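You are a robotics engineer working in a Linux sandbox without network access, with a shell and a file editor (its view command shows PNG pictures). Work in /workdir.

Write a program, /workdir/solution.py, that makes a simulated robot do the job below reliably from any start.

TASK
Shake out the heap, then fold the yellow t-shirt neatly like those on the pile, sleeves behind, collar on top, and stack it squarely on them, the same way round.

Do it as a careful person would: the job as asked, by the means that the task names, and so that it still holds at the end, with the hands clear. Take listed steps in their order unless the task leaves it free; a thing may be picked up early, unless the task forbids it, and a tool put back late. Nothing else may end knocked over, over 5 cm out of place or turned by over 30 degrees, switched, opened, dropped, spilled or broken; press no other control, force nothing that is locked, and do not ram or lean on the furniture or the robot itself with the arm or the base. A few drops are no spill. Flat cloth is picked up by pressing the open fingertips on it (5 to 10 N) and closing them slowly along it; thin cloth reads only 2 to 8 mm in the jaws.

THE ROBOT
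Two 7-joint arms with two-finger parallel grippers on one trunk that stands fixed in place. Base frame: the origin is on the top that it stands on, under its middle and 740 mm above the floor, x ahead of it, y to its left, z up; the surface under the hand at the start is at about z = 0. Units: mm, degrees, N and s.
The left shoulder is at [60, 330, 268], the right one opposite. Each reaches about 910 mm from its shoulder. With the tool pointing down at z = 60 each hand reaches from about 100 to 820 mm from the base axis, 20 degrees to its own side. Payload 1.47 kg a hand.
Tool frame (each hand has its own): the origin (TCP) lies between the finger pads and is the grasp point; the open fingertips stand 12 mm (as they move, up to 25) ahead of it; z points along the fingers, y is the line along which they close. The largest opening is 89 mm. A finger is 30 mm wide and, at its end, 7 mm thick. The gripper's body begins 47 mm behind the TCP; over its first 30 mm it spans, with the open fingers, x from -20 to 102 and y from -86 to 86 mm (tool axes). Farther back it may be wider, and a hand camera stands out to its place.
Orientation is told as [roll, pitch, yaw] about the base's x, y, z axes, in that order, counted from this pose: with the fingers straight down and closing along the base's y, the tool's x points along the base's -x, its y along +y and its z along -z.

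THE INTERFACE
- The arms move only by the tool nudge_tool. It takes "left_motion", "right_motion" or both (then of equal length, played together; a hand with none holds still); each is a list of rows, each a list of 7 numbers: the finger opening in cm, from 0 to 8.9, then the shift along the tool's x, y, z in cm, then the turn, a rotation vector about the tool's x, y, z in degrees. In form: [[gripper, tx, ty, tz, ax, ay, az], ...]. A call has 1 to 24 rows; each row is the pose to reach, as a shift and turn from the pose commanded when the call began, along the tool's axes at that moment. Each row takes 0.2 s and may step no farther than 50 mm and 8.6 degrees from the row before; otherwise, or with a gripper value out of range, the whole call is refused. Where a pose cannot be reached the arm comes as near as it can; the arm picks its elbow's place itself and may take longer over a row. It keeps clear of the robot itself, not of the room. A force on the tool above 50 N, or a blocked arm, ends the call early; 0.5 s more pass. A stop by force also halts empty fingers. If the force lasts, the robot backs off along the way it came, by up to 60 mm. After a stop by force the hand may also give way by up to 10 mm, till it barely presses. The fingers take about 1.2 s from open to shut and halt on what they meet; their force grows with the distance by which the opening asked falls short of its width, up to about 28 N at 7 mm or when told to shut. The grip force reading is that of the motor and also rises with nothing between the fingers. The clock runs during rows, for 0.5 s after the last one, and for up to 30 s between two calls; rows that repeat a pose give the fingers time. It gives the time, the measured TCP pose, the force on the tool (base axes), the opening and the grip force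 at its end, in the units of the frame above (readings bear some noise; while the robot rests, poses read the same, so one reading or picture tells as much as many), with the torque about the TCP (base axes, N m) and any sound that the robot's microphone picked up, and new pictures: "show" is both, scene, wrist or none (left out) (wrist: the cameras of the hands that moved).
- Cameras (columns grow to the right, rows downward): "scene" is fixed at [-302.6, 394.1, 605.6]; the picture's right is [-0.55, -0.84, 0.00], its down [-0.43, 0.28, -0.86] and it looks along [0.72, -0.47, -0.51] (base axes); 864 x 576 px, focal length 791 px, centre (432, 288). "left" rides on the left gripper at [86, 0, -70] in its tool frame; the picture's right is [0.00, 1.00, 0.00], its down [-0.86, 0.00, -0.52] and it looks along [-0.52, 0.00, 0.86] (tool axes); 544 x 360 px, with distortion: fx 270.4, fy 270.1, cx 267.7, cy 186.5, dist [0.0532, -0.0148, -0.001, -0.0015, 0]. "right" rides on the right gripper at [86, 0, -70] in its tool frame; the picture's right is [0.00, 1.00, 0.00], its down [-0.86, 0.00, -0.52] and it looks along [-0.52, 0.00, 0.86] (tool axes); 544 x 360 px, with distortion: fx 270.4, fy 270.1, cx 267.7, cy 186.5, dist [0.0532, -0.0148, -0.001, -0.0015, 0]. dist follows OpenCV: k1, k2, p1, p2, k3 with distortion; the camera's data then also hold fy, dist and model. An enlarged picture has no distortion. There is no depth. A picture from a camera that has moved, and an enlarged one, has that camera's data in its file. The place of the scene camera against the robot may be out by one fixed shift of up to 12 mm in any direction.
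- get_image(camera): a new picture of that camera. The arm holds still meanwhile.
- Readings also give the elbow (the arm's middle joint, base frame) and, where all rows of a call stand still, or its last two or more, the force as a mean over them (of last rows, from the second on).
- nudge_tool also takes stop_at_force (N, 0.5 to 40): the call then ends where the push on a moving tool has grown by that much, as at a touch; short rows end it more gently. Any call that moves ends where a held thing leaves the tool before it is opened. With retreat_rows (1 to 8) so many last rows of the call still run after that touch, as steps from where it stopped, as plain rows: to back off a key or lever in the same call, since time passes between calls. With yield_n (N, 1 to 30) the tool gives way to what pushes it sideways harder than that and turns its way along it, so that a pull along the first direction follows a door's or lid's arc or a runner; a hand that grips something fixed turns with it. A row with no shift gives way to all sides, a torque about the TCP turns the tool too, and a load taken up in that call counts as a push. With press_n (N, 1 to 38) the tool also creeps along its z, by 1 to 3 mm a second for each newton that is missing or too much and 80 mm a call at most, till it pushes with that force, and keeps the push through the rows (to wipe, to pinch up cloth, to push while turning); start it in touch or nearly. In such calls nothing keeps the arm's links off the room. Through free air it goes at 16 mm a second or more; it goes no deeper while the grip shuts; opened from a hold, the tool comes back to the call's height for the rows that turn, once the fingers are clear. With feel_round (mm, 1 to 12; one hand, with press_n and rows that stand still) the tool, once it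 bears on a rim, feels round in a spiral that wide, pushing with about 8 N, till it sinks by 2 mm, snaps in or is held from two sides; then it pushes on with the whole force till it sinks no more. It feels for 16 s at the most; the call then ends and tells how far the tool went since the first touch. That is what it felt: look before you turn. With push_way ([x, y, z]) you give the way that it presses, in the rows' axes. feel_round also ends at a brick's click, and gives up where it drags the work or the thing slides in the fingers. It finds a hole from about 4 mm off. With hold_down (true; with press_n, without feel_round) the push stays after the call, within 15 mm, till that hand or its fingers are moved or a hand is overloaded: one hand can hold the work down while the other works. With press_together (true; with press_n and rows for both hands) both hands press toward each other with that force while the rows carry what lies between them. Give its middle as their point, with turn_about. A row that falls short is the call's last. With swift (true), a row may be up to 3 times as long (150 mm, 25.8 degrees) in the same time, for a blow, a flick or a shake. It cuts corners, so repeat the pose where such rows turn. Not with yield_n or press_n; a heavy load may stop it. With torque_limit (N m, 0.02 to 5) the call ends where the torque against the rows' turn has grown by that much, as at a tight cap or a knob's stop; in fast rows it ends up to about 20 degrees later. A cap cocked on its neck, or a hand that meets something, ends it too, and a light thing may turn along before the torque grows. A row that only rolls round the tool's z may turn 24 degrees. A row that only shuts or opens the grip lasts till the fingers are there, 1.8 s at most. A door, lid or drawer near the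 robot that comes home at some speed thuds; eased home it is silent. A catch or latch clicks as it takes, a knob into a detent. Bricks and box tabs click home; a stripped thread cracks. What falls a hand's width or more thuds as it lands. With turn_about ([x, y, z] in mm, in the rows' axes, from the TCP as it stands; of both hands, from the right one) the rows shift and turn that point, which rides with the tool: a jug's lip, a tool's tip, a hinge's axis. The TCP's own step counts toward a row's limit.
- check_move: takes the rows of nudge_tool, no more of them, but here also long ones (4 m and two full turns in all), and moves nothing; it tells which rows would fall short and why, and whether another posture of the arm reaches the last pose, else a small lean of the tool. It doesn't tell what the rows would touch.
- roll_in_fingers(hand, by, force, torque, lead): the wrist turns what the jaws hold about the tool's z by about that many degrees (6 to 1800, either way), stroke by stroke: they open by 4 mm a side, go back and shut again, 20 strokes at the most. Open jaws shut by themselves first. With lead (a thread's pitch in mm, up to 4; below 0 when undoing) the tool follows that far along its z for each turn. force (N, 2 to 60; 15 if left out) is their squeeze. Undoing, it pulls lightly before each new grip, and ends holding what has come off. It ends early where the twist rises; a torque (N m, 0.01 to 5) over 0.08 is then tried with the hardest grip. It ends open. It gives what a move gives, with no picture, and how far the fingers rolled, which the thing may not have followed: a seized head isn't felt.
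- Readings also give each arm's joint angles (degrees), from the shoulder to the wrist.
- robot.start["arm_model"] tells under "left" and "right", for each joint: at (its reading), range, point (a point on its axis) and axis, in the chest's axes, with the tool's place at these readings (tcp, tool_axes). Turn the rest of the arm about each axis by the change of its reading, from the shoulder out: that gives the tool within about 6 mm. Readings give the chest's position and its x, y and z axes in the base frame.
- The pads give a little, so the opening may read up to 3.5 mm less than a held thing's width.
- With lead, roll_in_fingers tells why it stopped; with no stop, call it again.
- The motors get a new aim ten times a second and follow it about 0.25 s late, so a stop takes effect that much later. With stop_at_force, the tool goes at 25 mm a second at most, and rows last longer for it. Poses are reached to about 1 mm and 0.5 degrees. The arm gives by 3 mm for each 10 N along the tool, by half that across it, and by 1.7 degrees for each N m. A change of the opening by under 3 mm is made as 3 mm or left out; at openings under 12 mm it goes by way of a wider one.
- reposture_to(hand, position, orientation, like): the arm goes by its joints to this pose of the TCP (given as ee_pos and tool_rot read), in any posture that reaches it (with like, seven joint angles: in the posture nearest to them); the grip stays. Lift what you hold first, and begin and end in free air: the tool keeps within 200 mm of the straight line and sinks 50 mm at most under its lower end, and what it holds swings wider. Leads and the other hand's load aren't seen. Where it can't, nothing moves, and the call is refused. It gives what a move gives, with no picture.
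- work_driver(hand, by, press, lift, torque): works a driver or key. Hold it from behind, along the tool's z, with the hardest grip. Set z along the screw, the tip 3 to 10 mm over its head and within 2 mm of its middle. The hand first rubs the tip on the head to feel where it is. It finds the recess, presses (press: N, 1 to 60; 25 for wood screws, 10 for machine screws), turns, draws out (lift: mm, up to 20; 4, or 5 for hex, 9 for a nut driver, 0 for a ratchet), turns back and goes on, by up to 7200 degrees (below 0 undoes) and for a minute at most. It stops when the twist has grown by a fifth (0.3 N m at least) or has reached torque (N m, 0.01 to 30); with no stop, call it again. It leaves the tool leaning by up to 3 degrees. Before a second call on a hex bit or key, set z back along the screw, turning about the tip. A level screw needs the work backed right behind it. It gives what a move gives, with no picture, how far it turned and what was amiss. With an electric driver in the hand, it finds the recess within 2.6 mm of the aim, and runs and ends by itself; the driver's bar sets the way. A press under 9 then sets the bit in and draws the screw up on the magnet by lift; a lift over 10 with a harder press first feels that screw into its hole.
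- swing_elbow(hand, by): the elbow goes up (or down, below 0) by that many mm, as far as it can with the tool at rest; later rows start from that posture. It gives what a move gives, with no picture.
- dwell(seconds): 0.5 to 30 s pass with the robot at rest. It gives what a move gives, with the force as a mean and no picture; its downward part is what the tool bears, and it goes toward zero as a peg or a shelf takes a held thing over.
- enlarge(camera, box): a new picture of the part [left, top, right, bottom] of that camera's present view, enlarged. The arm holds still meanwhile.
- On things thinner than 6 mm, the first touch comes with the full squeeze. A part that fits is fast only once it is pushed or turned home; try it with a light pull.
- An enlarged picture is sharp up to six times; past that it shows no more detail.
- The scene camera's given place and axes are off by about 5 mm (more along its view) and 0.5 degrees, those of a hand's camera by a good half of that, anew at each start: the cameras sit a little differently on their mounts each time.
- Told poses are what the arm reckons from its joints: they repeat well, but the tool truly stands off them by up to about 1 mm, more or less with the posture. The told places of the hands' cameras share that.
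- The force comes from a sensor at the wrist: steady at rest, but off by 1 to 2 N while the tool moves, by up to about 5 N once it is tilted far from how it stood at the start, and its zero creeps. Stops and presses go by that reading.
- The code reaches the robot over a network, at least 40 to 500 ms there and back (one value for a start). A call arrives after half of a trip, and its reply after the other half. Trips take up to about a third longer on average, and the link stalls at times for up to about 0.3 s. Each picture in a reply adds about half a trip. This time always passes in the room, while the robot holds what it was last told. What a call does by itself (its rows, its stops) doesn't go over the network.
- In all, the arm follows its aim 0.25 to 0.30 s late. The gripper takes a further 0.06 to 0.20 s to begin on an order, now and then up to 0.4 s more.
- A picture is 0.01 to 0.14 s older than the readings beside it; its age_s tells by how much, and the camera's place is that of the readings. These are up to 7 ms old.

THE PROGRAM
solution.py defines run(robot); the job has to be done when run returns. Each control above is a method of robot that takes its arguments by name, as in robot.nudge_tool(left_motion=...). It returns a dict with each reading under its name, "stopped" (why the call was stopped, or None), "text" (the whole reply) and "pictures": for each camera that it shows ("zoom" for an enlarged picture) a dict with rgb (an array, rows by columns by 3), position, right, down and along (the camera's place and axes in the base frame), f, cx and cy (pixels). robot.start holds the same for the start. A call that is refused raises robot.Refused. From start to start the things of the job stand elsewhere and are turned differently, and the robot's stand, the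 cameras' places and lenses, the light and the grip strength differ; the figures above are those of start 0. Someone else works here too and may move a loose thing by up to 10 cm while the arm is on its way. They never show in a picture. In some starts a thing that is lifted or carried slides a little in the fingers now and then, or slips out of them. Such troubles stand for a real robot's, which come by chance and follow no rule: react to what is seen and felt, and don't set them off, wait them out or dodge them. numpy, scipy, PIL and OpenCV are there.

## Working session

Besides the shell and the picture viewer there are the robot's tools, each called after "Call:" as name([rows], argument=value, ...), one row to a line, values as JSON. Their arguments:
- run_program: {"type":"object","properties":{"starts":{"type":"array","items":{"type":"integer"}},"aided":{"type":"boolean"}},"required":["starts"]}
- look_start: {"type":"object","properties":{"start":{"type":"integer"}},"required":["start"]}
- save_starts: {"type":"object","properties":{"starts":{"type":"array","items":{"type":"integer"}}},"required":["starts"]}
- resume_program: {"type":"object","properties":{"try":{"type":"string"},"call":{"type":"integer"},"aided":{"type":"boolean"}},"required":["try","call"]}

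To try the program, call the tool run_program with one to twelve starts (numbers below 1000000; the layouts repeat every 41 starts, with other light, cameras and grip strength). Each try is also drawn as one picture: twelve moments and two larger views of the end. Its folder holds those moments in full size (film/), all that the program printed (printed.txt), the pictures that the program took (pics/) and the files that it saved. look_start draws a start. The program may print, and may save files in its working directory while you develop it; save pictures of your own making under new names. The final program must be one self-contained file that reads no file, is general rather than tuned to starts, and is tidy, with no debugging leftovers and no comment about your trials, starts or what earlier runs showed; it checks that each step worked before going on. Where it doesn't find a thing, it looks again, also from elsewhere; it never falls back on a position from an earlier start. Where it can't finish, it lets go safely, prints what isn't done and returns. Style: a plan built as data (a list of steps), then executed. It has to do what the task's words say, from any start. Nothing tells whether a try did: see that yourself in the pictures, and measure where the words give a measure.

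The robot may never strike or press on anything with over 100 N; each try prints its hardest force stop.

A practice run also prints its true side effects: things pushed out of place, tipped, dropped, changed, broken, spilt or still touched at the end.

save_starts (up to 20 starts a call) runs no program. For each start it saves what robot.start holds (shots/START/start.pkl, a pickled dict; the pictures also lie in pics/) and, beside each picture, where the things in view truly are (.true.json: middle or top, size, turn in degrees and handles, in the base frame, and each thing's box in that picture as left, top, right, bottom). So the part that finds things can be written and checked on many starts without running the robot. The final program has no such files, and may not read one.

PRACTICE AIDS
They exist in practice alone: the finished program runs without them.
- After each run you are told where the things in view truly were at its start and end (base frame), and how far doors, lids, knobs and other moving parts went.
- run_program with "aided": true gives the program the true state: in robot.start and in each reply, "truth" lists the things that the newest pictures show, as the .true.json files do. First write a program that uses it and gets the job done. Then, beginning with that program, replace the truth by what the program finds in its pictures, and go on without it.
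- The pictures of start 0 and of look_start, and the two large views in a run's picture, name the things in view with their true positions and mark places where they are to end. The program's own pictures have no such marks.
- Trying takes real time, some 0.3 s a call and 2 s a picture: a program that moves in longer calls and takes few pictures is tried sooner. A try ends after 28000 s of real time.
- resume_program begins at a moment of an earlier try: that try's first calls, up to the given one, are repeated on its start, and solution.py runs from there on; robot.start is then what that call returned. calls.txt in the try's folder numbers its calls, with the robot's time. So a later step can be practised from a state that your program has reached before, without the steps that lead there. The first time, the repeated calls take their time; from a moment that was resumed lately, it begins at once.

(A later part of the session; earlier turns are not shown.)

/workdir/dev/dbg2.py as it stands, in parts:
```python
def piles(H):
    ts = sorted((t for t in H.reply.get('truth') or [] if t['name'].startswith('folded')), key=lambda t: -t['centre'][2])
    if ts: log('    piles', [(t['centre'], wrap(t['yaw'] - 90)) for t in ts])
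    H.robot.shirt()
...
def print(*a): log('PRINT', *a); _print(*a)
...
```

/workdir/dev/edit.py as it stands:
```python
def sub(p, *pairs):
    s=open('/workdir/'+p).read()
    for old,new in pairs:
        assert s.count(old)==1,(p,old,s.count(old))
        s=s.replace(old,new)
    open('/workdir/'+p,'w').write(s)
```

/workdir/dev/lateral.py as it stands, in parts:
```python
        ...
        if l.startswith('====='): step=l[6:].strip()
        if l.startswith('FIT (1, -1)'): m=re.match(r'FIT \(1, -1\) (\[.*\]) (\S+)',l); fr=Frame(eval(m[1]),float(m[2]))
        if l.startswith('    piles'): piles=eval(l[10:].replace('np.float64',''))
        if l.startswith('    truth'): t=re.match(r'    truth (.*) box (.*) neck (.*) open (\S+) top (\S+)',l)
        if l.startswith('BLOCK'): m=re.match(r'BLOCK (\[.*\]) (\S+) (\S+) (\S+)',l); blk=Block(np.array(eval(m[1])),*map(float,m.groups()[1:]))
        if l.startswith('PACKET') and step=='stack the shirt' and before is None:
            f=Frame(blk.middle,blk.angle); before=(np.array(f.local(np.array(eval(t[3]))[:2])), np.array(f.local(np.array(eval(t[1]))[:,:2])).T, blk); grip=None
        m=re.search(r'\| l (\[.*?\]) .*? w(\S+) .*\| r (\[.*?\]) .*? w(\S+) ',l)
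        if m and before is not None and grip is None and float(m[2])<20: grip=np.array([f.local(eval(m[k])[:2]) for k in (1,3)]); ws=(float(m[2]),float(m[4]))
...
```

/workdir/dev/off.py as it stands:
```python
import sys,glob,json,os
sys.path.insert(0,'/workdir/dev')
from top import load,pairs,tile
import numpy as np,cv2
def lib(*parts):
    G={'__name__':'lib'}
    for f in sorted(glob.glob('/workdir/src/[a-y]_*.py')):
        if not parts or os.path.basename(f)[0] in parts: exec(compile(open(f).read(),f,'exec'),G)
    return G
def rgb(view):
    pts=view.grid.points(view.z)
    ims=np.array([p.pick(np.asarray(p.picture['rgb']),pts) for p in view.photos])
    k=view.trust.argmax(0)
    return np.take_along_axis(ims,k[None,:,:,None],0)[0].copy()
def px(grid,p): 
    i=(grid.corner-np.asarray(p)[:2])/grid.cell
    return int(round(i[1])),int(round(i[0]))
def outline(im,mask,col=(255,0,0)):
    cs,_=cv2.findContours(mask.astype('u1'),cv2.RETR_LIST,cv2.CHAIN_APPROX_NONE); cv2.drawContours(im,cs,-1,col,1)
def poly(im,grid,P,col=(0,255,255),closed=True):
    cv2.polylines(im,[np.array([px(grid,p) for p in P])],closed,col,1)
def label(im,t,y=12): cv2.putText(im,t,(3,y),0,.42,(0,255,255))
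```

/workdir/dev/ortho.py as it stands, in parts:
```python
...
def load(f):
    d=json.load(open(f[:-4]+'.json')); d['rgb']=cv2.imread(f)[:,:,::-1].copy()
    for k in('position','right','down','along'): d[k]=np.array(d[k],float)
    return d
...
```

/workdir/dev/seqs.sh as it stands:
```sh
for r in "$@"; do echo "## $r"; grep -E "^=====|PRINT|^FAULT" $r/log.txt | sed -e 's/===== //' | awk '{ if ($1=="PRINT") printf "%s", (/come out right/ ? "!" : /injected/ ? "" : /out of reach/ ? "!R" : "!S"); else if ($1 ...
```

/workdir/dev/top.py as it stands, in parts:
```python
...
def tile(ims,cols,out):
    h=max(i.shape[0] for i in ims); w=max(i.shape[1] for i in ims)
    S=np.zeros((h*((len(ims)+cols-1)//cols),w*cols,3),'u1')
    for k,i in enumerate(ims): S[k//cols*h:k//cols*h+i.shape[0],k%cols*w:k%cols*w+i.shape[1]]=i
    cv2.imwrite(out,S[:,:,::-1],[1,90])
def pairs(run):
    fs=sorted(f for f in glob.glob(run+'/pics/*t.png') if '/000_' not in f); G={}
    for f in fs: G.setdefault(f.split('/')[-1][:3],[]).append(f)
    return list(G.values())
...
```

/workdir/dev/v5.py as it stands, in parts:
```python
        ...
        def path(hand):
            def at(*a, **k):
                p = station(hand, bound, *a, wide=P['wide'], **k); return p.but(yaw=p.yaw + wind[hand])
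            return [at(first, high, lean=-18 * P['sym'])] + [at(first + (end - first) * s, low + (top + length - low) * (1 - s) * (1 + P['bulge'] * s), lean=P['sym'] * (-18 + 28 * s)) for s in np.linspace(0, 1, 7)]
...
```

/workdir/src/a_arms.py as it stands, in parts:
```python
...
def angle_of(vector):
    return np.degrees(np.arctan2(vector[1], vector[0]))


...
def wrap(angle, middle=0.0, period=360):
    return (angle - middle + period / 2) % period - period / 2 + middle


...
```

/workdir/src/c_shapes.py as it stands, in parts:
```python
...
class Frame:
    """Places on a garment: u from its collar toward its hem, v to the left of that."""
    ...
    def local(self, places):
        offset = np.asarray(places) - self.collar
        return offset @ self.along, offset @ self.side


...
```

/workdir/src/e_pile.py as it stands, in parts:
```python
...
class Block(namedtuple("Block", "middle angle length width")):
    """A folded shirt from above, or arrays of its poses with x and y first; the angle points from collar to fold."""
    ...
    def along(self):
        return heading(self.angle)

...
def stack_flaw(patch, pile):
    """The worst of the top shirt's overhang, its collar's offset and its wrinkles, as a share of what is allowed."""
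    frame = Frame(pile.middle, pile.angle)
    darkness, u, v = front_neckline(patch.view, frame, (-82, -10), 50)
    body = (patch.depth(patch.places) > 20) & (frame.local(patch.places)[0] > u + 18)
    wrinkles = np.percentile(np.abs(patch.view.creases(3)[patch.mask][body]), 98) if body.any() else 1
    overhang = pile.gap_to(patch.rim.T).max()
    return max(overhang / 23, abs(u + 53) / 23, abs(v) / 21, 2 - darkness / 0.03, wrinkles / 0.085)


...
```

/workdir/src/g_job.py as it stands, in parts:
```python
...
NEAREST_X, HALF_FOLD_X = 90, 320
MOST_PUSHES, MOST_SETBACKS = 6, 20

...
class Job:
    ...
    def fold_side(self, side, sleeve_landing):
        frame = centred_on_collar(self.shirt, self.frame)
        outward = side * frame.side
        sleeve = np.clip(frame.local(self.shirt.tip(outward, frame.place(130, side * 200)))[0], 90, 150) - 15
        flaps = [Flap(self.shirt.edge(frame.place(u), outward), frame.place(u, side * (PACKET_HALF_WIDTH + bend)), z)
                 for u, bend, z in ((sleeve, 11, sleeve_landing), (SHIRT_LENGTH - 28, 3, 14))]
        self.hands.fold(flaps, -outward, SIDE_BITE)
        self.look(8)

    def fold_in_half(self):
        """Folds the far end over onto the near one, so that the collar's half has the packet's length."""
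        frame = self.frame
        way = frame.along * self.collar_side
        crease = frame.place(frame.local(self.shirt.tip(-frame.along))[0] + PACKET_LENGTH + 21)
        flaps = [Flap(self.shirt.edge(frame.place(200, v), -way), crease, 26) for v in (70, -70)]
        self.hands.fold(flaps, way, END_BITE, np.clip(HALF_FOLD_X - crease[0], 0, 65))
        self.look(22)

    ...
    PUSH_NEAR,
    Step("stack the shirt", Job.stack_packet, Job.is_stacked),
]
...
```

View /workdir/pics/a.jpg

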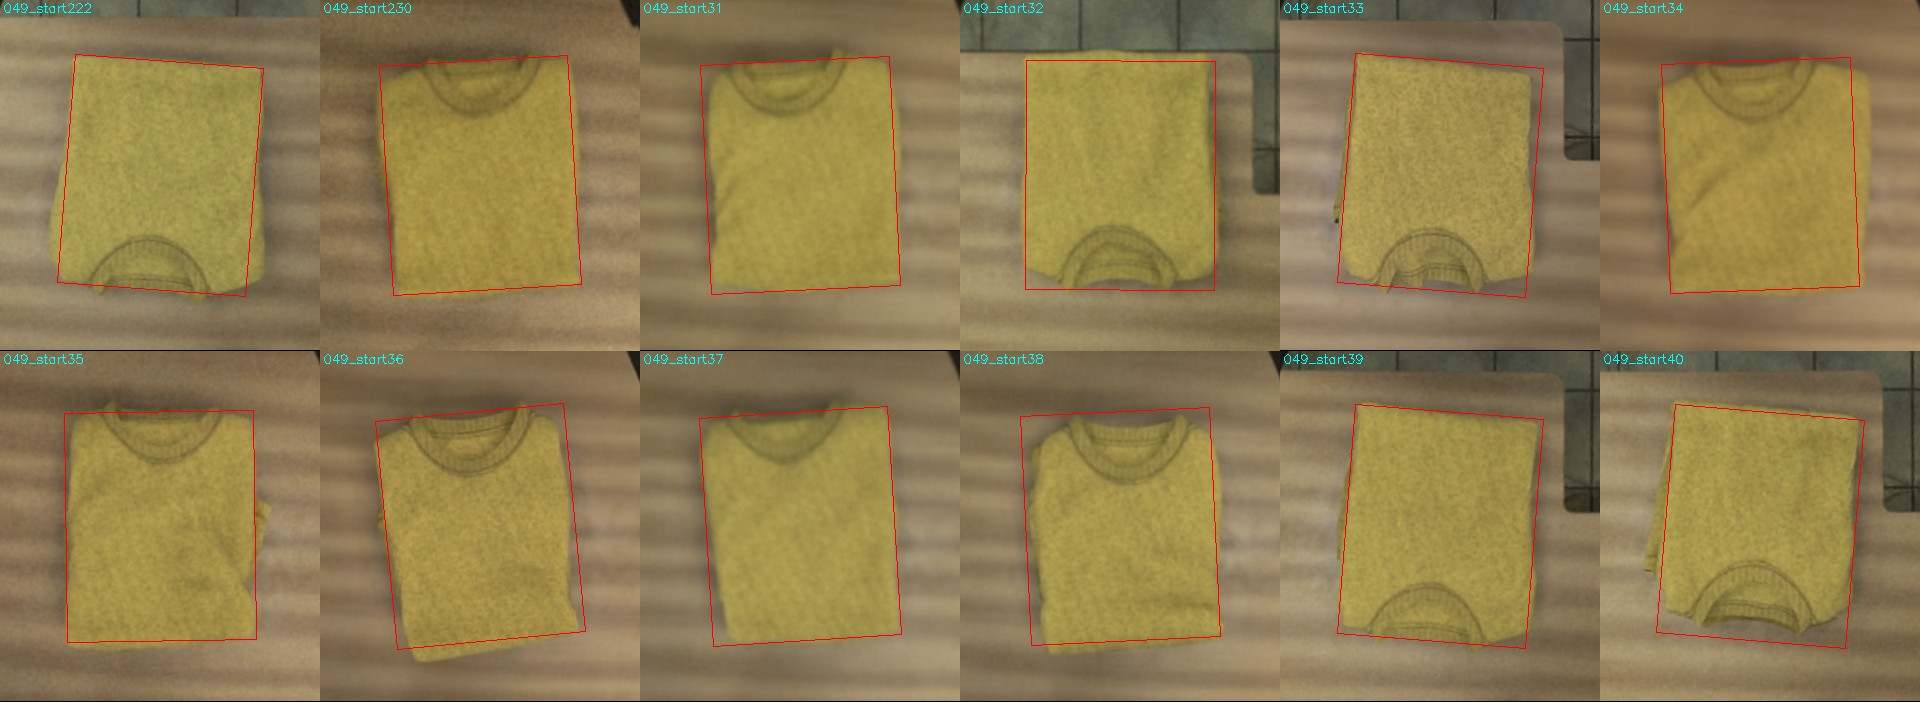

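```bash
cd /workdir; cat > /tmp/hem.py <<'E'
import sys,re; sys.path.insert(0,'/workdir/dev')
from off import *
G=lib(); G.pop('__name__'); globals().update(G)
rows={'A':[],'B':[]}
for r in sys.argv[1:]:
    step=None; before=None; grip=None; strip=None; last=None
    for l in open(r+'/log.txt'):
        if l.startswith('====='): step=l[6:].strip()
        if l.startswith('    truth'): t=re.match(r'    truth (.*) box (.*) neck (.*) open (\S+) top (\S+)',l)
        if l.startswith('FIT (1, -1)'):
            m=re.match(r'FIT \(1, -1\) (\[.*\]) (\S+)',l); fr=Frame(eval(m[1]),float(m[2])); strip=np.array(fr.local(np.array(eval(t[1]))[:,:2])).T*[1,np.sign(fr.along[0])]
        if l.startswith('    piles'): piles=eval(l[10:].replace('np.float64',''))
        if l.startswith('BLOCK'): m=re.match(r'BLOCK (\[.*\]) (\S+) (\S+) (\S+)',l); blk=Block(np.array(eval(m[1])),*map(float,m.groups()[1:]))
        if l.startswith('PACKET') and step=='stack the shirt' and before is None:
            f=Frame(blk.middle,blk.angle); before=(np.array(f.local(np.array(eval(t[3]))[:2])), np.array(f.local(np.array(eval(t[1]))[:,:2])).T, blk, np.array(eval(t[1]))[:2,2]); grip=None
        m=re.search(r'\| l (\[.*?\]) .*? w(\S+) .*\| r (\[.*?\]) .*? w(\S+) ',l)
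        if m and before is not None and float(m[2])<20:
            H=np.array([eval(m[k])[:2] for k in (1,3)],float)
            if grip is None: grip=np.array([f.local(h) for h in H]); ws=(float(m[2]),float(m[4]))
            last=H
        if l.startswith('STACK') and before is not None and float(t[5])>60:
            g=Frame(last.mean(0),angle_of(last[0]-last[1])-90); n=np.array(g.local(np.array(eval(t[3]))[:2])); h=np.array(g.local(np.array(eval(t[1]))[:2,:2])).T
            A=abs(wrap(piles[0][1]))>90; h=h[np.argsort(-h[:,1])]; hb=before[1][:2]-grip.mean(0); hb=hb[np.argsort(-hb[:,1])]
            row=[strip[:2,1].mean(),np.ptp(strip[:2,1]),hb[:,1].mean(),hb[0,0]-hb[1,0],abs(hb[:,0].mean()),h[:,1].mean(),abs(h[0,0])-abs(h[1,0]),abs(h[:,0].mean()),np.ptp(h[:,1]),n[1],abs(n[0]),ws[0]-ws[1],grip[0,0]-grip[1,0]]
            print(r[5:].ljust(13),'A' if A else 'B',*['%6.0f'%x for x in row]); rows['A' if A else 'B'].append(row); before=None
names='stripV stripW befV befdU befU aftV aftdU aftU aftW neckV neckU dw gripdU'.split()
for k,R in rows.items():
    R=np.array(R); print(k,len(R)); print(' '*15,*['%6s'%n for n in names])
    for nm,x in (('mean',R.mean(0)),('sd',R.std(0)),('c aftV',100*np.corrcoef(R.T)[5]),('c neckV',100*np.corrcoef(R.T)[9])): print(nm.ljust(15),*['%6.0f'%y for y in x])
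E
python /tmp/hem.py runs/04[2-57]_* runs/048_start20[56] runs/048_start214 2>&1 | tail -70
```

```text
042_start41   A      8     64     -7     26    101     -6      7    121    127      4    194     -0     -2
042_start43   A     -2     60     -7    -10     97     15     -1    122     97     32    188      1     -6
042_start44   A     -4     59    -14     -7    101      5      2    124     92     32    189      0     -2
042_start45   B     11     93      2     -3    139     -3    -19    144     76     -4    190      0     -3
042_start46   A      7     59      1     -7     94     13     13    137    106      7    178     -0      7
042_start48   A      6     61      6     -3    104     14     -4    122    101     30    180      1     -8
042_start50   B      6     71      1     14    137     -2    -16    138     70      5    197      1      3
042_start54   A     -5     60      5    -24     91     16     -7    126     94     11    192      0     -2
042_start58   B     -2     56     -5     -2    143     -3    -13    130     95     -4    196      0      2
042_start63   A     -3     61      4    -17    104     -0     -8    135    112      7    205      1     -2
042_start65   A     11     69     -0     33    103      4     17    113    103     -7    154     -1     -0
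042_start70   B    -10     78     -6      2    140     -3    -17    142    111     -6    204      0     -1
043_start82   A     14     50    -11     25    121      4      3    136    132     23    197     -1     -4
043_start83   A      4     60     -1     -2    127      2    -28    123     75     24    188      1    -14
043_start84   A     -1     55     -6     -5     91     13     -2    124    112     58    182      1     -4
043_start85   A     -1     37     -9     25    106      4     12    132     94     -4    196      1      2
043_start87   A     -5     85     -6     23     91      6    -12    113    108     21    206      0    -10
043_start88   A     -9     65    -15      2     96     -2    -14    134    125      1    197      2     -2
043_start88   A     -1     50     -3    -17     95     14     -8    129    102    -12    196      1     -1
043_start90   B      2     56      1     -8    145      1      6    134     56      9    188     -0     -6
043_start91   B     -5     65     -3     -0    143      5     -1    145    105      4    204      0     -2
043_start92   B     -1     53      2      5    128    -12      0    128     76      1    189     -0     -5
043_start93   B      4     79      4     -8    142    -12     11    137     98     -1    198     -0      5
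043_start98   B     -3     51     -1     13    138     -2    -28    146     60      5    165     -0      1
044_start125  A      0     58     -2      9    136     11      4    119     71     23    198      1     -3
044_start48   A     -4     55      0    -31    104      8     -8    133    107     22    187      0    -10
044_start53   A     -7     61    -13    -52     85      1     17    137    127     10    201      2     -2
044_start65   A      5     73     -8     20     98      2      1    133    127     -8    182      0      2
044_start84   A      2     49     -7      8    100     17     -6    133    119     36    202      1     -4
045_start42   A     -3     61     -9     -0     88      7      6    120     91     34    170      1    -10
045_start47   A     10     69      7     19     98     -3     -8    126     89     24    198      0     -1
045_start49   B     -3     73     -3     10    157     -1    -16    151     97     -3    189      1      2
045_start51   B     -1     68      1      4    135      2    -12    130     70     -6    202     -0      0
045_start55   A     -2     52     -7     28    102     -2     18    125    114     33    197      1     -1
045_start56   A      2     47     -4      1    101     29      2    129     94     32    199      2    -13
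045_start60   A      1     29     -8      4    113      3     -3    135     79     -9    198      0     -8
045_start61   A      3     45      0      1    100      0    -16    118    102     -3    185      0     -4
045_start62   A     -8     49     -5    -19    120     -2      4    143     98     10    189      0      1
045_start66   A      2     55     10    -11     93     12     -2    138     94     -3    190      0     -7
045_start89   A      7     70     -3     -8     93      4      7    128    108      9    205      0     -6
047_start164  A      5     76     -0     -4     84     14     19    130     96     12    203      1     -1
047_start165  A      1     62     -2      4     90      3     11    133    116      6    186     -0     -2
047_start166  A      3     53     -4     -3     94     -5     20    132     99     -4    195      0      1
047_start167  A      3     48     -6    -10    105      9      9    128    111     23    195      0      5
047_start168  B     -5     59     -5      2    143     -4    -17    134     53      2    196     -1      1
047_start169  A      3     60     -5     51    106     15    -11    128    120     26    197      0     -8
047_start171  A      7     67     -6      2     90      9    -11    126    121     10    190      0     -0
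047_start176  A     -5     57     -6     -9     91      5     14    133     84    -15    201     -1      2
047_start182  B      2     56      8      9    147      0     -6    155    118     -1    199      2     -0
047_start183  A     -2     34    -12     -9    127     -9      6    129     78    -15    200      0      2
047_start188  A     -1     59     -3      6     97      4     -8    114    111     28    184      1     -7
047_start193  B      5     77     11      1    127      0     -7    129     70     -7    205      1     -1
048_start205  A      7     53      3     -1    113     13      2    134    112     -8    198      0      3
048_start206  A      6     71     -2      8     85     -3      0    147    125     43    181      2     -4
048_start214  B      5     94      5      7    141      1    -22    133     81      3    196      0      2
A 40
                stripV stripW   befV  befdU   befU   aftV  aftdU   aftU   aftW  neckV  neckU     dw gripdU
mean                 1     58     -4      1    101      6      1    129    104     13    192      0     -3
sd                   5     11      6     18     12      8     11      7     15     17     10      1      5
c aftV               4     -0     26     -9    -14    100    -11    -11     -9     31     -1     22    -27
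c neckV              1     21     -4     10     -9     31    -19    -19     15    100    -13     45    -46
B 15
                stripV stripW   befV  befdU   befU   aftV  aftdU   aftU   aftW  neckV  neckU     dw gripdU
mean                 0     69      1      3    140     -2    -10    138     82     -0    195      0     -0
sd                   5     13      5      7      7      5     10      8     20      5     10      1      3
c aftV              -7      8     -1     18     28    100    -29     27      2     12     17     36    -16
c neckV              8    -34     -6     11     13     12     10      5    -40    100    -44    -22    -21
```

```bash
cd /workdir && for s in 0 2 5 12; do python - <<E
import json,glob
for f in sorted(glob.glob('shots/$s/**/*.true.json',recursive=True)):
    d=json.load(open(f)); d=d if isinstance(d,list) else d.get('things',d)
    for t in d:
        if 'folded' in t['name']: print($s,f[-20:],t)
E
done | head -8; python - <<'E'
import sys; sys.path.insert(0,'/workdir/dev')
from off import *
G=lib(); G.pop('__name__'); globals().update(G)
P=pairs('runs/049_start35'); ims=[]
ones=[p[0] for p in P if len(p)==1]; print([o[-12:] for o in ones])
for f in ones:
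    im=load(f)['rgb']; im=np.clip(im*(170/np.percentile(im,90)),0,255).astype('u1')[20:260,130:410].copy(); label(im,f[-12:]); ims.append(im)
tile(ims,6,'/workdir/pics/a.jpg')
E
```

```text
0 s/000_left.true.json {'name': 'folded yellow t-shirt', 'centre': [305.0, 506.0, 31.0], 'size': [189.0, 229.0, 21.0], 'yaw': -88.0, 'tilt': 0, 'foot_top_z': [21.0, 42.0], 'box': [432, -5, 557, 125]}
0 s/000_left.true.json {'name': 'folded yellow t-shirt', 'centre': [315.0, 511.0, 10.0], 'size': [189.0, 229.0, 21.0], 'yaw': -91.0, 'tilt': 0, 'foot_top_z': [-2.0, 22.0], 'box': [425, -5, 557, 122]}
0 /000_right.true.json {'name': 'folded yellow t-shirt', 'centre': [305.0, 506.0, 31.0], 'size': [189.0, 229.0, 21.0], 'yaw': -88.0, 'tilt': 0, 'foot_top_z': [21.0, 42.0]}
0 /000_right.true.json {'name': 'folded yellow t-shirt', 'centre': [315.0, 511.0, 10.0], 'size': [189.0, 229.0, 21.0], 'yaw': -91.0, 'tilt': 0, 'foot_top_z': [-2.0, 22.0]}
0 /000_scene.true.json {'name': 'folded yellow t-shirt', 'centre': [305.0, 506.0, 31.0], 'size': [189.0, 229.0, 21.0], 'yaw': -88.0, 'tilt': 0, 'foot_top_z': [21.0, 42.0]}
0 /000_scene.true.json {'name': 'folded yellow t-shirt', 'centre': [315.0, 511.0, 10.0], 'size': [189.0, 229.0, 21.0], 'yaw': -91.0, 'tilt': 0, 'foot_top_z': [-2.0, 22.0]}
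2 s/000_left.true.json {'name': 'folded yellow t-shirt', 'centre': [351.0, 521.0, 31.0], 'size': [189.0, 229.0, 21.0], 'yaw': -123.0, 'tilt': 0, 'foot_top_z': [21.0, 42.0], 'box': [351, -5, 557, 168]}
2 s/000_left.true.json {'name': 'folded yellow t-shirt', 'centre': [359.0, 523.0, 10.0], 'size': [189.0, 229.0, 21.0], 'yaw': -126.0, 'tilt': 0, 'foot_top_z': [-2.0, 22.0], 'box': [349, -3, 446, 167]}
['010_left.png', '138_left.png', '145_left.png', '166_left.png', '195_left.png', '202_left.png', '381_left.png', '387_left.png', '406_left.png', '408_left.png', '415_left.png']Exception ignored on flushing sys.stdout:
BrokenPipeError: [Errno 32] Broken pipe
```

View /workdir/pics/a.jpg

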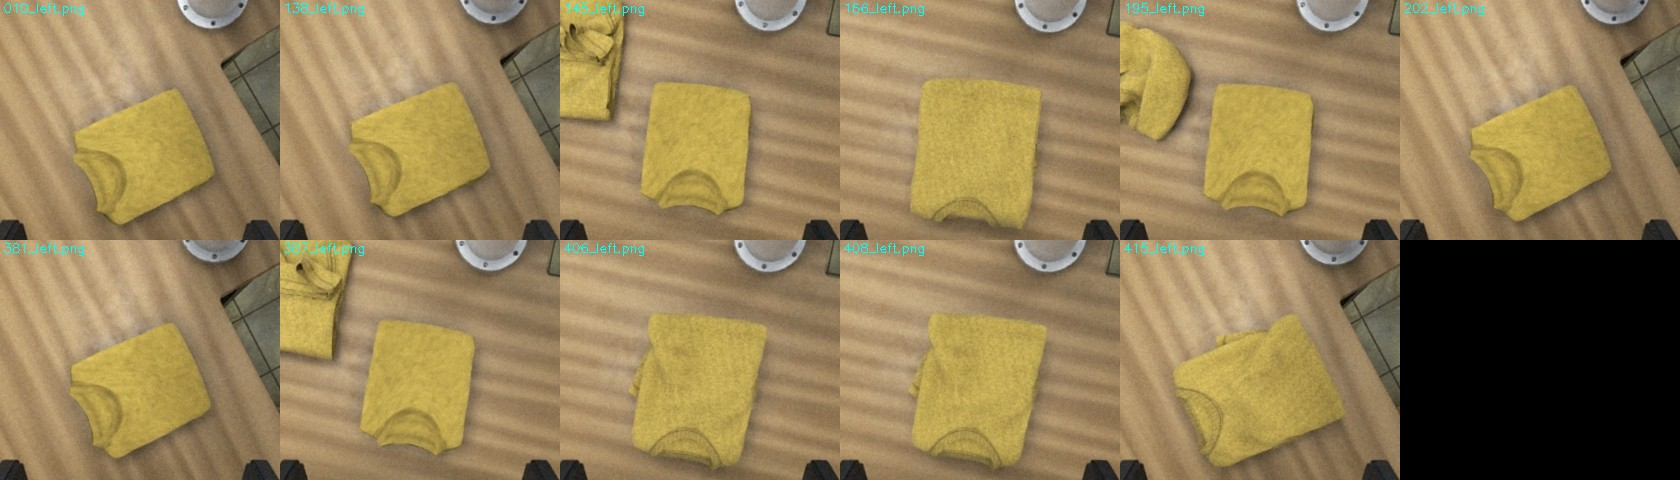

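```bash
cd /workdir && cp -r src old/src_049 && cat > /tmp/e.py <<'E'
from edit import sub
sub('src/g_job.py',
('((sleeve, 11, sleeve_landing)','((sleeve, 8, sleeve_landing)'),
('PACKET_LENGTH + 21)','PACKET_LENGTH + 17)'),
('MOST_PUSHES, MOST_SETBACKS = 6, 20','MOST_PUSHES, MOST_SETBACKS = 6, 30'))
sub('src/e_pile.py',
('overhang / 23, abs(u + 53) / 23, abs(v) / 21, 2 - darkness / 0.03, wrinkles / 0.085','overhang / 21, abs(u + 51) / 22, abs(v) / 21, 2 - darkness / 0.03, wrinkles / 0.075'))
E
PYTHONPATH=dev python /tmp/e.py; cat src/[a-y]_*.py > solution.py; diff old/final_049.py solution.py; cp solution.py old/final_050.py; CASES="4 151,-535,9 up;0 305,506,182 up" X=v4 PAT='why|PRINT|FAILED|Error|END|LEFT|Trace' bash dev/simall.sh
```

```text
788c788
<     return max(overhang / 23, abs(u + 53) / 23, abs(v) / 21, 2 - darkness / 0.03, wrinkles / 0.085)
---
>     return max(overhang / 21, abs(u + 51) / 22, abs(v) / 21, 2 - darkness / 0.03, wrinkles / 0.075)
1203c1203
< MOST_PUSHES, MOST_SETBACKS = 6, 20
---
> MOST_PUSHES, MOST_SETBACKS = 6, 30
1355c1355
<                  for u, bend, z in ((sleeve, 11, sleeve_landing), (SHIRT_LENGTH - 28, 3, 14))]
---
>                  for u, bend, z in ((sleeve, 8, sleeve_landing), (SHIRT_LENGTH - 28, 3, 14))]
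1363c1363
<         crease = frame.place(frame.local(self.shirt.tip(-frame.along))[0] + PACKET_LENGTH + 21)
---
>         crease = frame.place(frame.local(self.shirt.tip(-frame.along))[0] + PACKET_LENGTH + 17)
--- 4 151,-535,9 up
END
--- 0 305,506,182 up
END
```

Call:
run_program(starts=[246,247,251,259,260,266,267,262,269,272,273,274])

```text
start 246: the program ran to its end; ended at 309 s after 138 calls; force stops 0; side effects: none; picture: runs/050_start246/film.png
truly, at the start (base frame, mm): yellow t-shirt middle [227.0, 42.0, 32.0], its own corners (two of the hem, then the upper outer ends) [[223.0, 121.0, 1.0], [232.0, 49.0, 1.0], [129.0, -7.0, 1.0], [304.0, 97.0, 1.0]], the middle of its top edge [205.0, -42.0, 5.0], 20% lying open; folded yellow t-shirt middle [305.0, 506.0, 31.0], turned -88.0 degrees
truly, at the end (base frame, mm): yellow t-shirt middle [290.0, 510.0, 57.0], its own corners (two of the hem, then the upper outer ends) [[359.0, 561.0, 46.0], [370.0, 487.0, 46.0], [306.0, 478.0, 59.0], [313.0, 533.0, 65.0]], the middle of its top edge [414.0, 515.0, 43.0], 28% lying open; folded yellow t-shirt middle [306.0, 507.0, 31.0], turned -85.0 degrees; folded yellow t-shirt middle [317.0, 510.0, 10.0], turned -86.0 degrees

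start 247: the program ran to its end; ended at 395 s after 154 calls; force stops 0; side effects: none; picture: runs/050_start247/film.png
truly, at the start (base frame, mm): yellow t-shirt middle [209.0, 48.0, 32.0], its own corners (two of the hem, then the upper outer ends) [[213.0, -31.0, 1.0], [204.0, 41.0, 1.0], [307.0, 97.0, 1.0], [132.0, -7.0, 1.0]], the middle of its top edge [231.0, 132.0, 5.0], 21% lying open; folded yellow t-shirt middle [318.0, 484.0, 31.0], turned -64.0 degrees
truly, at the end (base frame, mm): yellow t-shirt middle [301.0, 470.0, 56.0], its own corners (two of the hem, then the upper outer ends) [[348.0, 538.0, 48.0], [365.0, 465.0, 49.0], [358.0, 445.0, 59.0], [296.0, 507.0, 51.0]], the middle of its top edge [405.0, 552.0, 39.0], 30% lying open

start 251: the program ran to its end; ended at 399 s after 161 calls; force stops 0; side effects: none; picture: runs/050_start251/film.png
truly, at the start (base frame, mm): yellow t-shirt middle [209.0, 48.0, 32.0], its own corners (two of the hem, then the upper outer ends) [[213.0, -31.0, 1.0], [204.0, 41.0, 1.0], [307.0, 97.0, 1.0], [132.0, -7.0, 1.0]], the middle of its top edge [231.0, 132.0, 5.0], 21% lying open
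truly, at the end (base frame, mm): yellow t-shirt middle [325.0, 544.0, 55.0], its own corners (two of the hem, then the upper outer ends) [[370.0, 627.0, 45.0], [399.0, 547.0, 57.0], [363.0, 520.0, 60.0], [333.0, 567.0, 47.0]], the middle of its top edge [428.0, 617.0, 43.0], 29% lying open

start 259: the program ran to its end; ended at 324 s after 144 calls; force stops 0; side effects: none; picture: runs/050_start259/film.png
truly, at the start (base frame, mm): yellow t-shirt middle [227.0, 42.0, 32.0], its own corners (two of the hem, then the upper outer ends) [[223.0, 121.0, 1.0], [232.0, 49.0, 1.0], [129.0, -7.0, 1.0], [304.0, 97.0, 1.0]], the middle of its top edge [205.0, -42.0, 5.0], 20% lying open
truly, at the end (base frame, mm): yellow t-shirt middle [333.0, 509.0, 57.0], its own corners (two of the hem, then the upper outer ends) [[419.0, 508.0, 45.0], [388.0, 447.0, 46.0], [335.0, 475.0, 64.0], [332.0, 515.0, 63.0]], the middle of its top edge [453.0, 466.0, 43.0], 29% lying open; folded yellow t-shirt middle [362.0, 498.0, 31.0], turned -110.0 degrees

start 260: the program ran to its end; ended at 391 s after 152 calls; force stops 0; side effects: none; picture: runs/050_start260/film.png
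truly, at the start (base frame, mm): yellow t-shirt middle [209.0, 48.0, 32.0], its own corners (two of the hem, then the upper outer ends) [[213.0, -31.0, 1.0], [204.0, 41.0, 1.0], [307.0, 97.0, 1.0], [132.0, -7.0, 1.0]], the middle of its top edge [231.0, 132.0, 5.0], 21% lying open; folded yellow t-shirt middle [298.0, 502.0, 31.0], turned -90.0 degrees; folded yellow t-shirt middle [309.0, 505.0, 10.0], turned -92.0 degrees
truly, at the end (base frame, mm): yellow t-shirt middle [278.0, 500.0, 57.0], its own corners (two of the hem, then the upper outer ends) [[352.0, 547.0, 46.0], [334.0, 462.0, 50.0], [302.0, 462.0, 57.0], [299.0, 547.0, 57.0]], the middle of its top edge [412.0, 494.0, 43.0], 29% lying open; folded yellow t-shirt middle [306.0, 501.0, 31.0], turned -86.0 degrees

start 266: the program ran to its end; ended at 317 s after 142 calls; force stops 0; side effects: none; picture: runs/050_start266/film.png
truly, at the start (base frame, mm): yellow t-shirt middle [227.0, 42.0, 32.0], its own corners (two of the hem, then the upper outer ends) [[223.0, 121.0, 1.0], [232.0, 49.0, 1.0], [129.0, -7.0, 1.0], [304.0, 97.0, 1.0]], the middle of its top edge [205.0, -42.0, 5.0], 20% lying open; folded yellow t-shirt middle [368.0, 482.0, 31.0], turned -85.0 degrees; folded yellow t-shirt middle [380.0, 490.0, 10.0], turned -87.0 degrees
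truly, at the end (base frame, mm): yellow t-shirt middle [346.0, 493.0, 57.0], its own corners (two of the hem, then the upper outer ends) [[407.0, 540.0, 46.0], [424.0, 450.0, 48.0], [361.0, 515.0, 60.0], [407.0, 527.0, 53.0]], the middle of its top edge [473.0, 504.0, 39.0], 30% lying open; folded yellow t-shirt middle [358.0, 484.0, 31.0], turned -82.0 degrees

start 267: the program ran to its end; ended at 417 s after 174 calls; force stops 0; side effects: none; picture: runs/050_start267/film.png
truly, at the start (base frame, mm): yellow t-shirt middle [209.0, 48.0, 32.0], its own corners (two of the hem, then the upper outer ends) [[213.0, -31.0, 1.0], [204.0, 41.0, 1.0], [307.0, 97.0, 1.0], [132.0, -7.0, 1.0]], the middle of its top edge [231.0, 132.0, 5.0], 21% lying open; folded yellow t-shirt middle [290.0, 501.0, 31.0], turned -117.0 degrees; folded yellow t-shirt middle [298.0, 505.0, 10.0], turned -120.0 degrees
truly, at the end (base frame, mm): yellow t-shirt middle [259.0, 516.0, 56.0], its own corners (two of the hem, then the upper outer ends) [[342.0, 528.0, 46.0], [297.0, 432.0, 46.0], [271.0, 462.0, 56.0], [286.0, 537.0, 63.0]], the middle of its top edge [382.0, 469.0, 43.0], 30% lying open; folded yellow t-shirt middle [283.0, 502.0, 31.0], turned -117.0 degrees

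start 262: the program ran to its end; ended at 357 s after 155 calls; force stops 0; side effects: none; picture: runs/050_start262/film.png
truly, at the start (base frame, mm): yellow t-shirt middle [241.0, 2.0, 32.0], its own corners (two of the hem, then the upper outer ends) [[237.0, 81.0, 1.0], [246.0, 9.0, 1.0], [143.0, -47.0, 1.0], [318.0, 57.0, 1.0]], the middle of its top edge [219.0, -82.0, 5.0], 21% lying open
truly, at the end (base frame, mm): yellow t-shirt middle [91.0, -534.0, 55.0], its own corners (two of the hem, then the upper outer ends) [[7.0, -542.0, 56.0], [43.0, -480.0, 59.0], [60.0, -469.0, 52.0], [34.0, -525.0, 49.0]], the middle of its top edge [-21.0, -495.0, 43.0], 29% lying open; folded yellow t-shirt middle [83.0, -526.0, 31.0], turned 73.0 degrees; folded yellow t-shirt middle [80.0, -522.0, 10.0], turned 72.0 degrees

start 269: the program ran to its end; ended at 419 s after 162 calls; force stops 0; side effects: none; picture: runs/050_start269/film.png
truly, at the start (base frame, mm): yellow t-shirt middle [241.0, -48.0, 32.0], its own corners (two of the hem, then the upper outer ends) [[237.0, 31.0, 1.0], [246.0, -41.0, 1.0], [143.0, -97.0, 1.0], [318.0, 7.0, 1.0]], the middle of its top edge [219.0, -132.0, 5.0], 21% lying open
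truly, at the end (base frame, mm): yellow t-shirt middle [146.0, -510.0, 55.0], its own corners (two of the hem, then the upper outer ends) [[95.0, -536.0, 50.0], [104.0, -494.0, 60.0], [82.0, -483.0, 56.0], [99.0, -519.0, 64.0]], the middle of its top edge [21.0, -525.0, 40.0], 31% lying open; folded yellow t-shirt middle [138.0, -509.0, 31.0], turned 96.0 degrees; folded yellow t-shirt middle [130.0, -514.0, 10.0], turned 95.0 degrees

start 272: the program ran to its end; ended at 312 s after 119 calls; force stops 0; side effects: none; picture: runs/050_start272/film.png
truly, at the start (base frame, mm): yellow t-shirt middle [223.0, 8.0, 32.0], its own corners (two of the hem, then the upper outer ends) [[227.0, -71.0, 1.0], [218.0, 1.0, 1.0], [321.0, 57.0, 1.0], [146.0, -47.0, 1.0]], the middle of its top edge [245.0, 92.0, 5.0], 20% lying open
truly, at the end (base frame, mm): yellow t-shirt middle [171.0, -596.0, 56.0], its own corners (two of the hem, then the upper outer ends) [[119.0, -653.0, 51.0], [89.0, -583.0, 54.0], [145.0, -587.0, 63.0], [150.0, -634.0, 54.0]], the middle of its top edge [58.0, -628.0, 43.0], 29% lying open; folded yellow t-shirt middle [159.0, -596.0, 31.0], turned 106.0 degrees; folded yellow t-shirt middle [153.0, -601.0, 10.0], turned 105.0 degrees

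start 273: the program ran to its end; ended at 433 s after 157 calls; force stops 0; side effects: none; picture: runs/050_start273/film.png
truly, at the start (base frame, mm): yellow t-shirt middle [241.0, 2.0, 32.0], its own corners (two of the hem, then the upper outer ends) [[237.0, 81.0, 1.0], [246.0, 9.0, 1.0], [143.0, -47.0, 1.0], [318.0, 57.0, 1.0]], the middle of its top edge [219.0, -82.0, 5.0], 21% lying open
truly, at the end (base frame, mm): yellow t-shirt middle [130.0, -580.0, 55.0], its own corners (two of the hem, then the upper outer ends) [[78.0, -656.0, 46.0], [49.0, -565.0, 58.0], [106.0, -595.0, 58.0], [84.0, -595.0, 68.0]], the middle of its top edge [20.0, -618.0, 42.0], 31% lying open; folded yellow t-shirt middle [128.0, -579.0, 31.0], turned 113.0 degrees; folded yellow t-shirt middle [123.0, -580.0, 10.0], turned 111.0 degrees

start 274: the program ran to its end; ended at 273 s after 117 calls; force stops 0; side effects: none; picture: runs/050_start274/film.png
truly, at the start (base frame, mm): yellow t-shirt middle [223.0, 8.0, 32.0], its own corners (two of the hem, then the upper outer ends) [[227.0, -71.0, 1.0], [218.0, 1.0, 1.0], [321.0, 57.0, 1.0], [146.0, -47.0, 1.0]], the middle of its top edge [245.0, 92.0, 5.0], 20% lying open
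truly, at the end (base frame, mm): yellow t-shirt middle [117.0, -575.0, 55.0], its own corners (two of the hem, then the upper outer ends) [[85.0, -637.0, 47.0], [71.0, -589.0, 49.0], [55.0, -579.0, 43.0], [105.0, -603.0, 60.0]], the middle of its top edge [8.0, -644.0, 37.0], 31% lying open; folded yellow t-shirt middle [111.0, -584.0, 31.0], turned 123.0 degrees; folded yellow t-shirt middle [108.0, -583.0, 10.0], turned 120.0 degrees
```

```bash
cd /workdir && cmp solution.py old/final_050.py && echo same && python dev/measure.py runs/050_* 2>&1 | tail -40
```

```text
same
               size L,W   d size | edges: collar fold left right | angle | collar v (pile, own) | beyond own rectangle | rough
050_start246    237  187     8   -2 |     1     6    -4     2 |    1 |    2    7 |    4 | 0.030 arc u -54 flaw 0.52
050_start247    234  182     5   -7 |     3     2     3   -10 |    1 |  -12  -18 |    2 | 0.027 arc u -58 flaw 0.57
050_start251    237  184     8   -5 |    -1     9     6   -11 |   -2 |    8   -0 |    5 | 0.029 arc u -48 flaw 0.65
050_start259    232  187     3   -2 |    -9    12     5    -6 |   -2 |    2   -4 |    4 | 0.034 arc u -38 flaw 0.78
050_start260    245  182    16   -7 |     2    14     1    -9 |   -2 |   16   11 |    7 | 0.055 arc u -46 flaw 0.90
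050_start262    228  193    -1    4 |     0    -1    -0     4 |    3 |    6    8 |    5 | 0.037 arc u -54 flaw 0.50
050_start266    232  188     3   -1 |     1     1    -4     3 |   -3 |    0    2 |    7 | 0.032 arc u -56 flaw 0.44
050_start267    243  192    14    3 |     4    10     1     2 |    3 |  -18  -14 |    5 | 0.051 arc u -48 flaw 0.76
050_start269    233  200     4   11 |     8    -4     1     9 |    3 |    2    5 |    5 | 0.045 arc u -60 flaw 0.71
050_start272    228  190    -1    1 |    -4     3    -0     1 |    2 |   -2   -1 |    4 | 0.031 arc u -52 flaw 0.42
050_start273    224  202    -5   13 |     0    -6     9     4 |    1 |    6    4 |    6 | 0.029 arc u -54 flaw 0.71
050_start274    238  193     9    4 |     6     3    11    -7 |   -2 |    8    0 |    7 | 0.059 arc u -60 flaw 0.80
```

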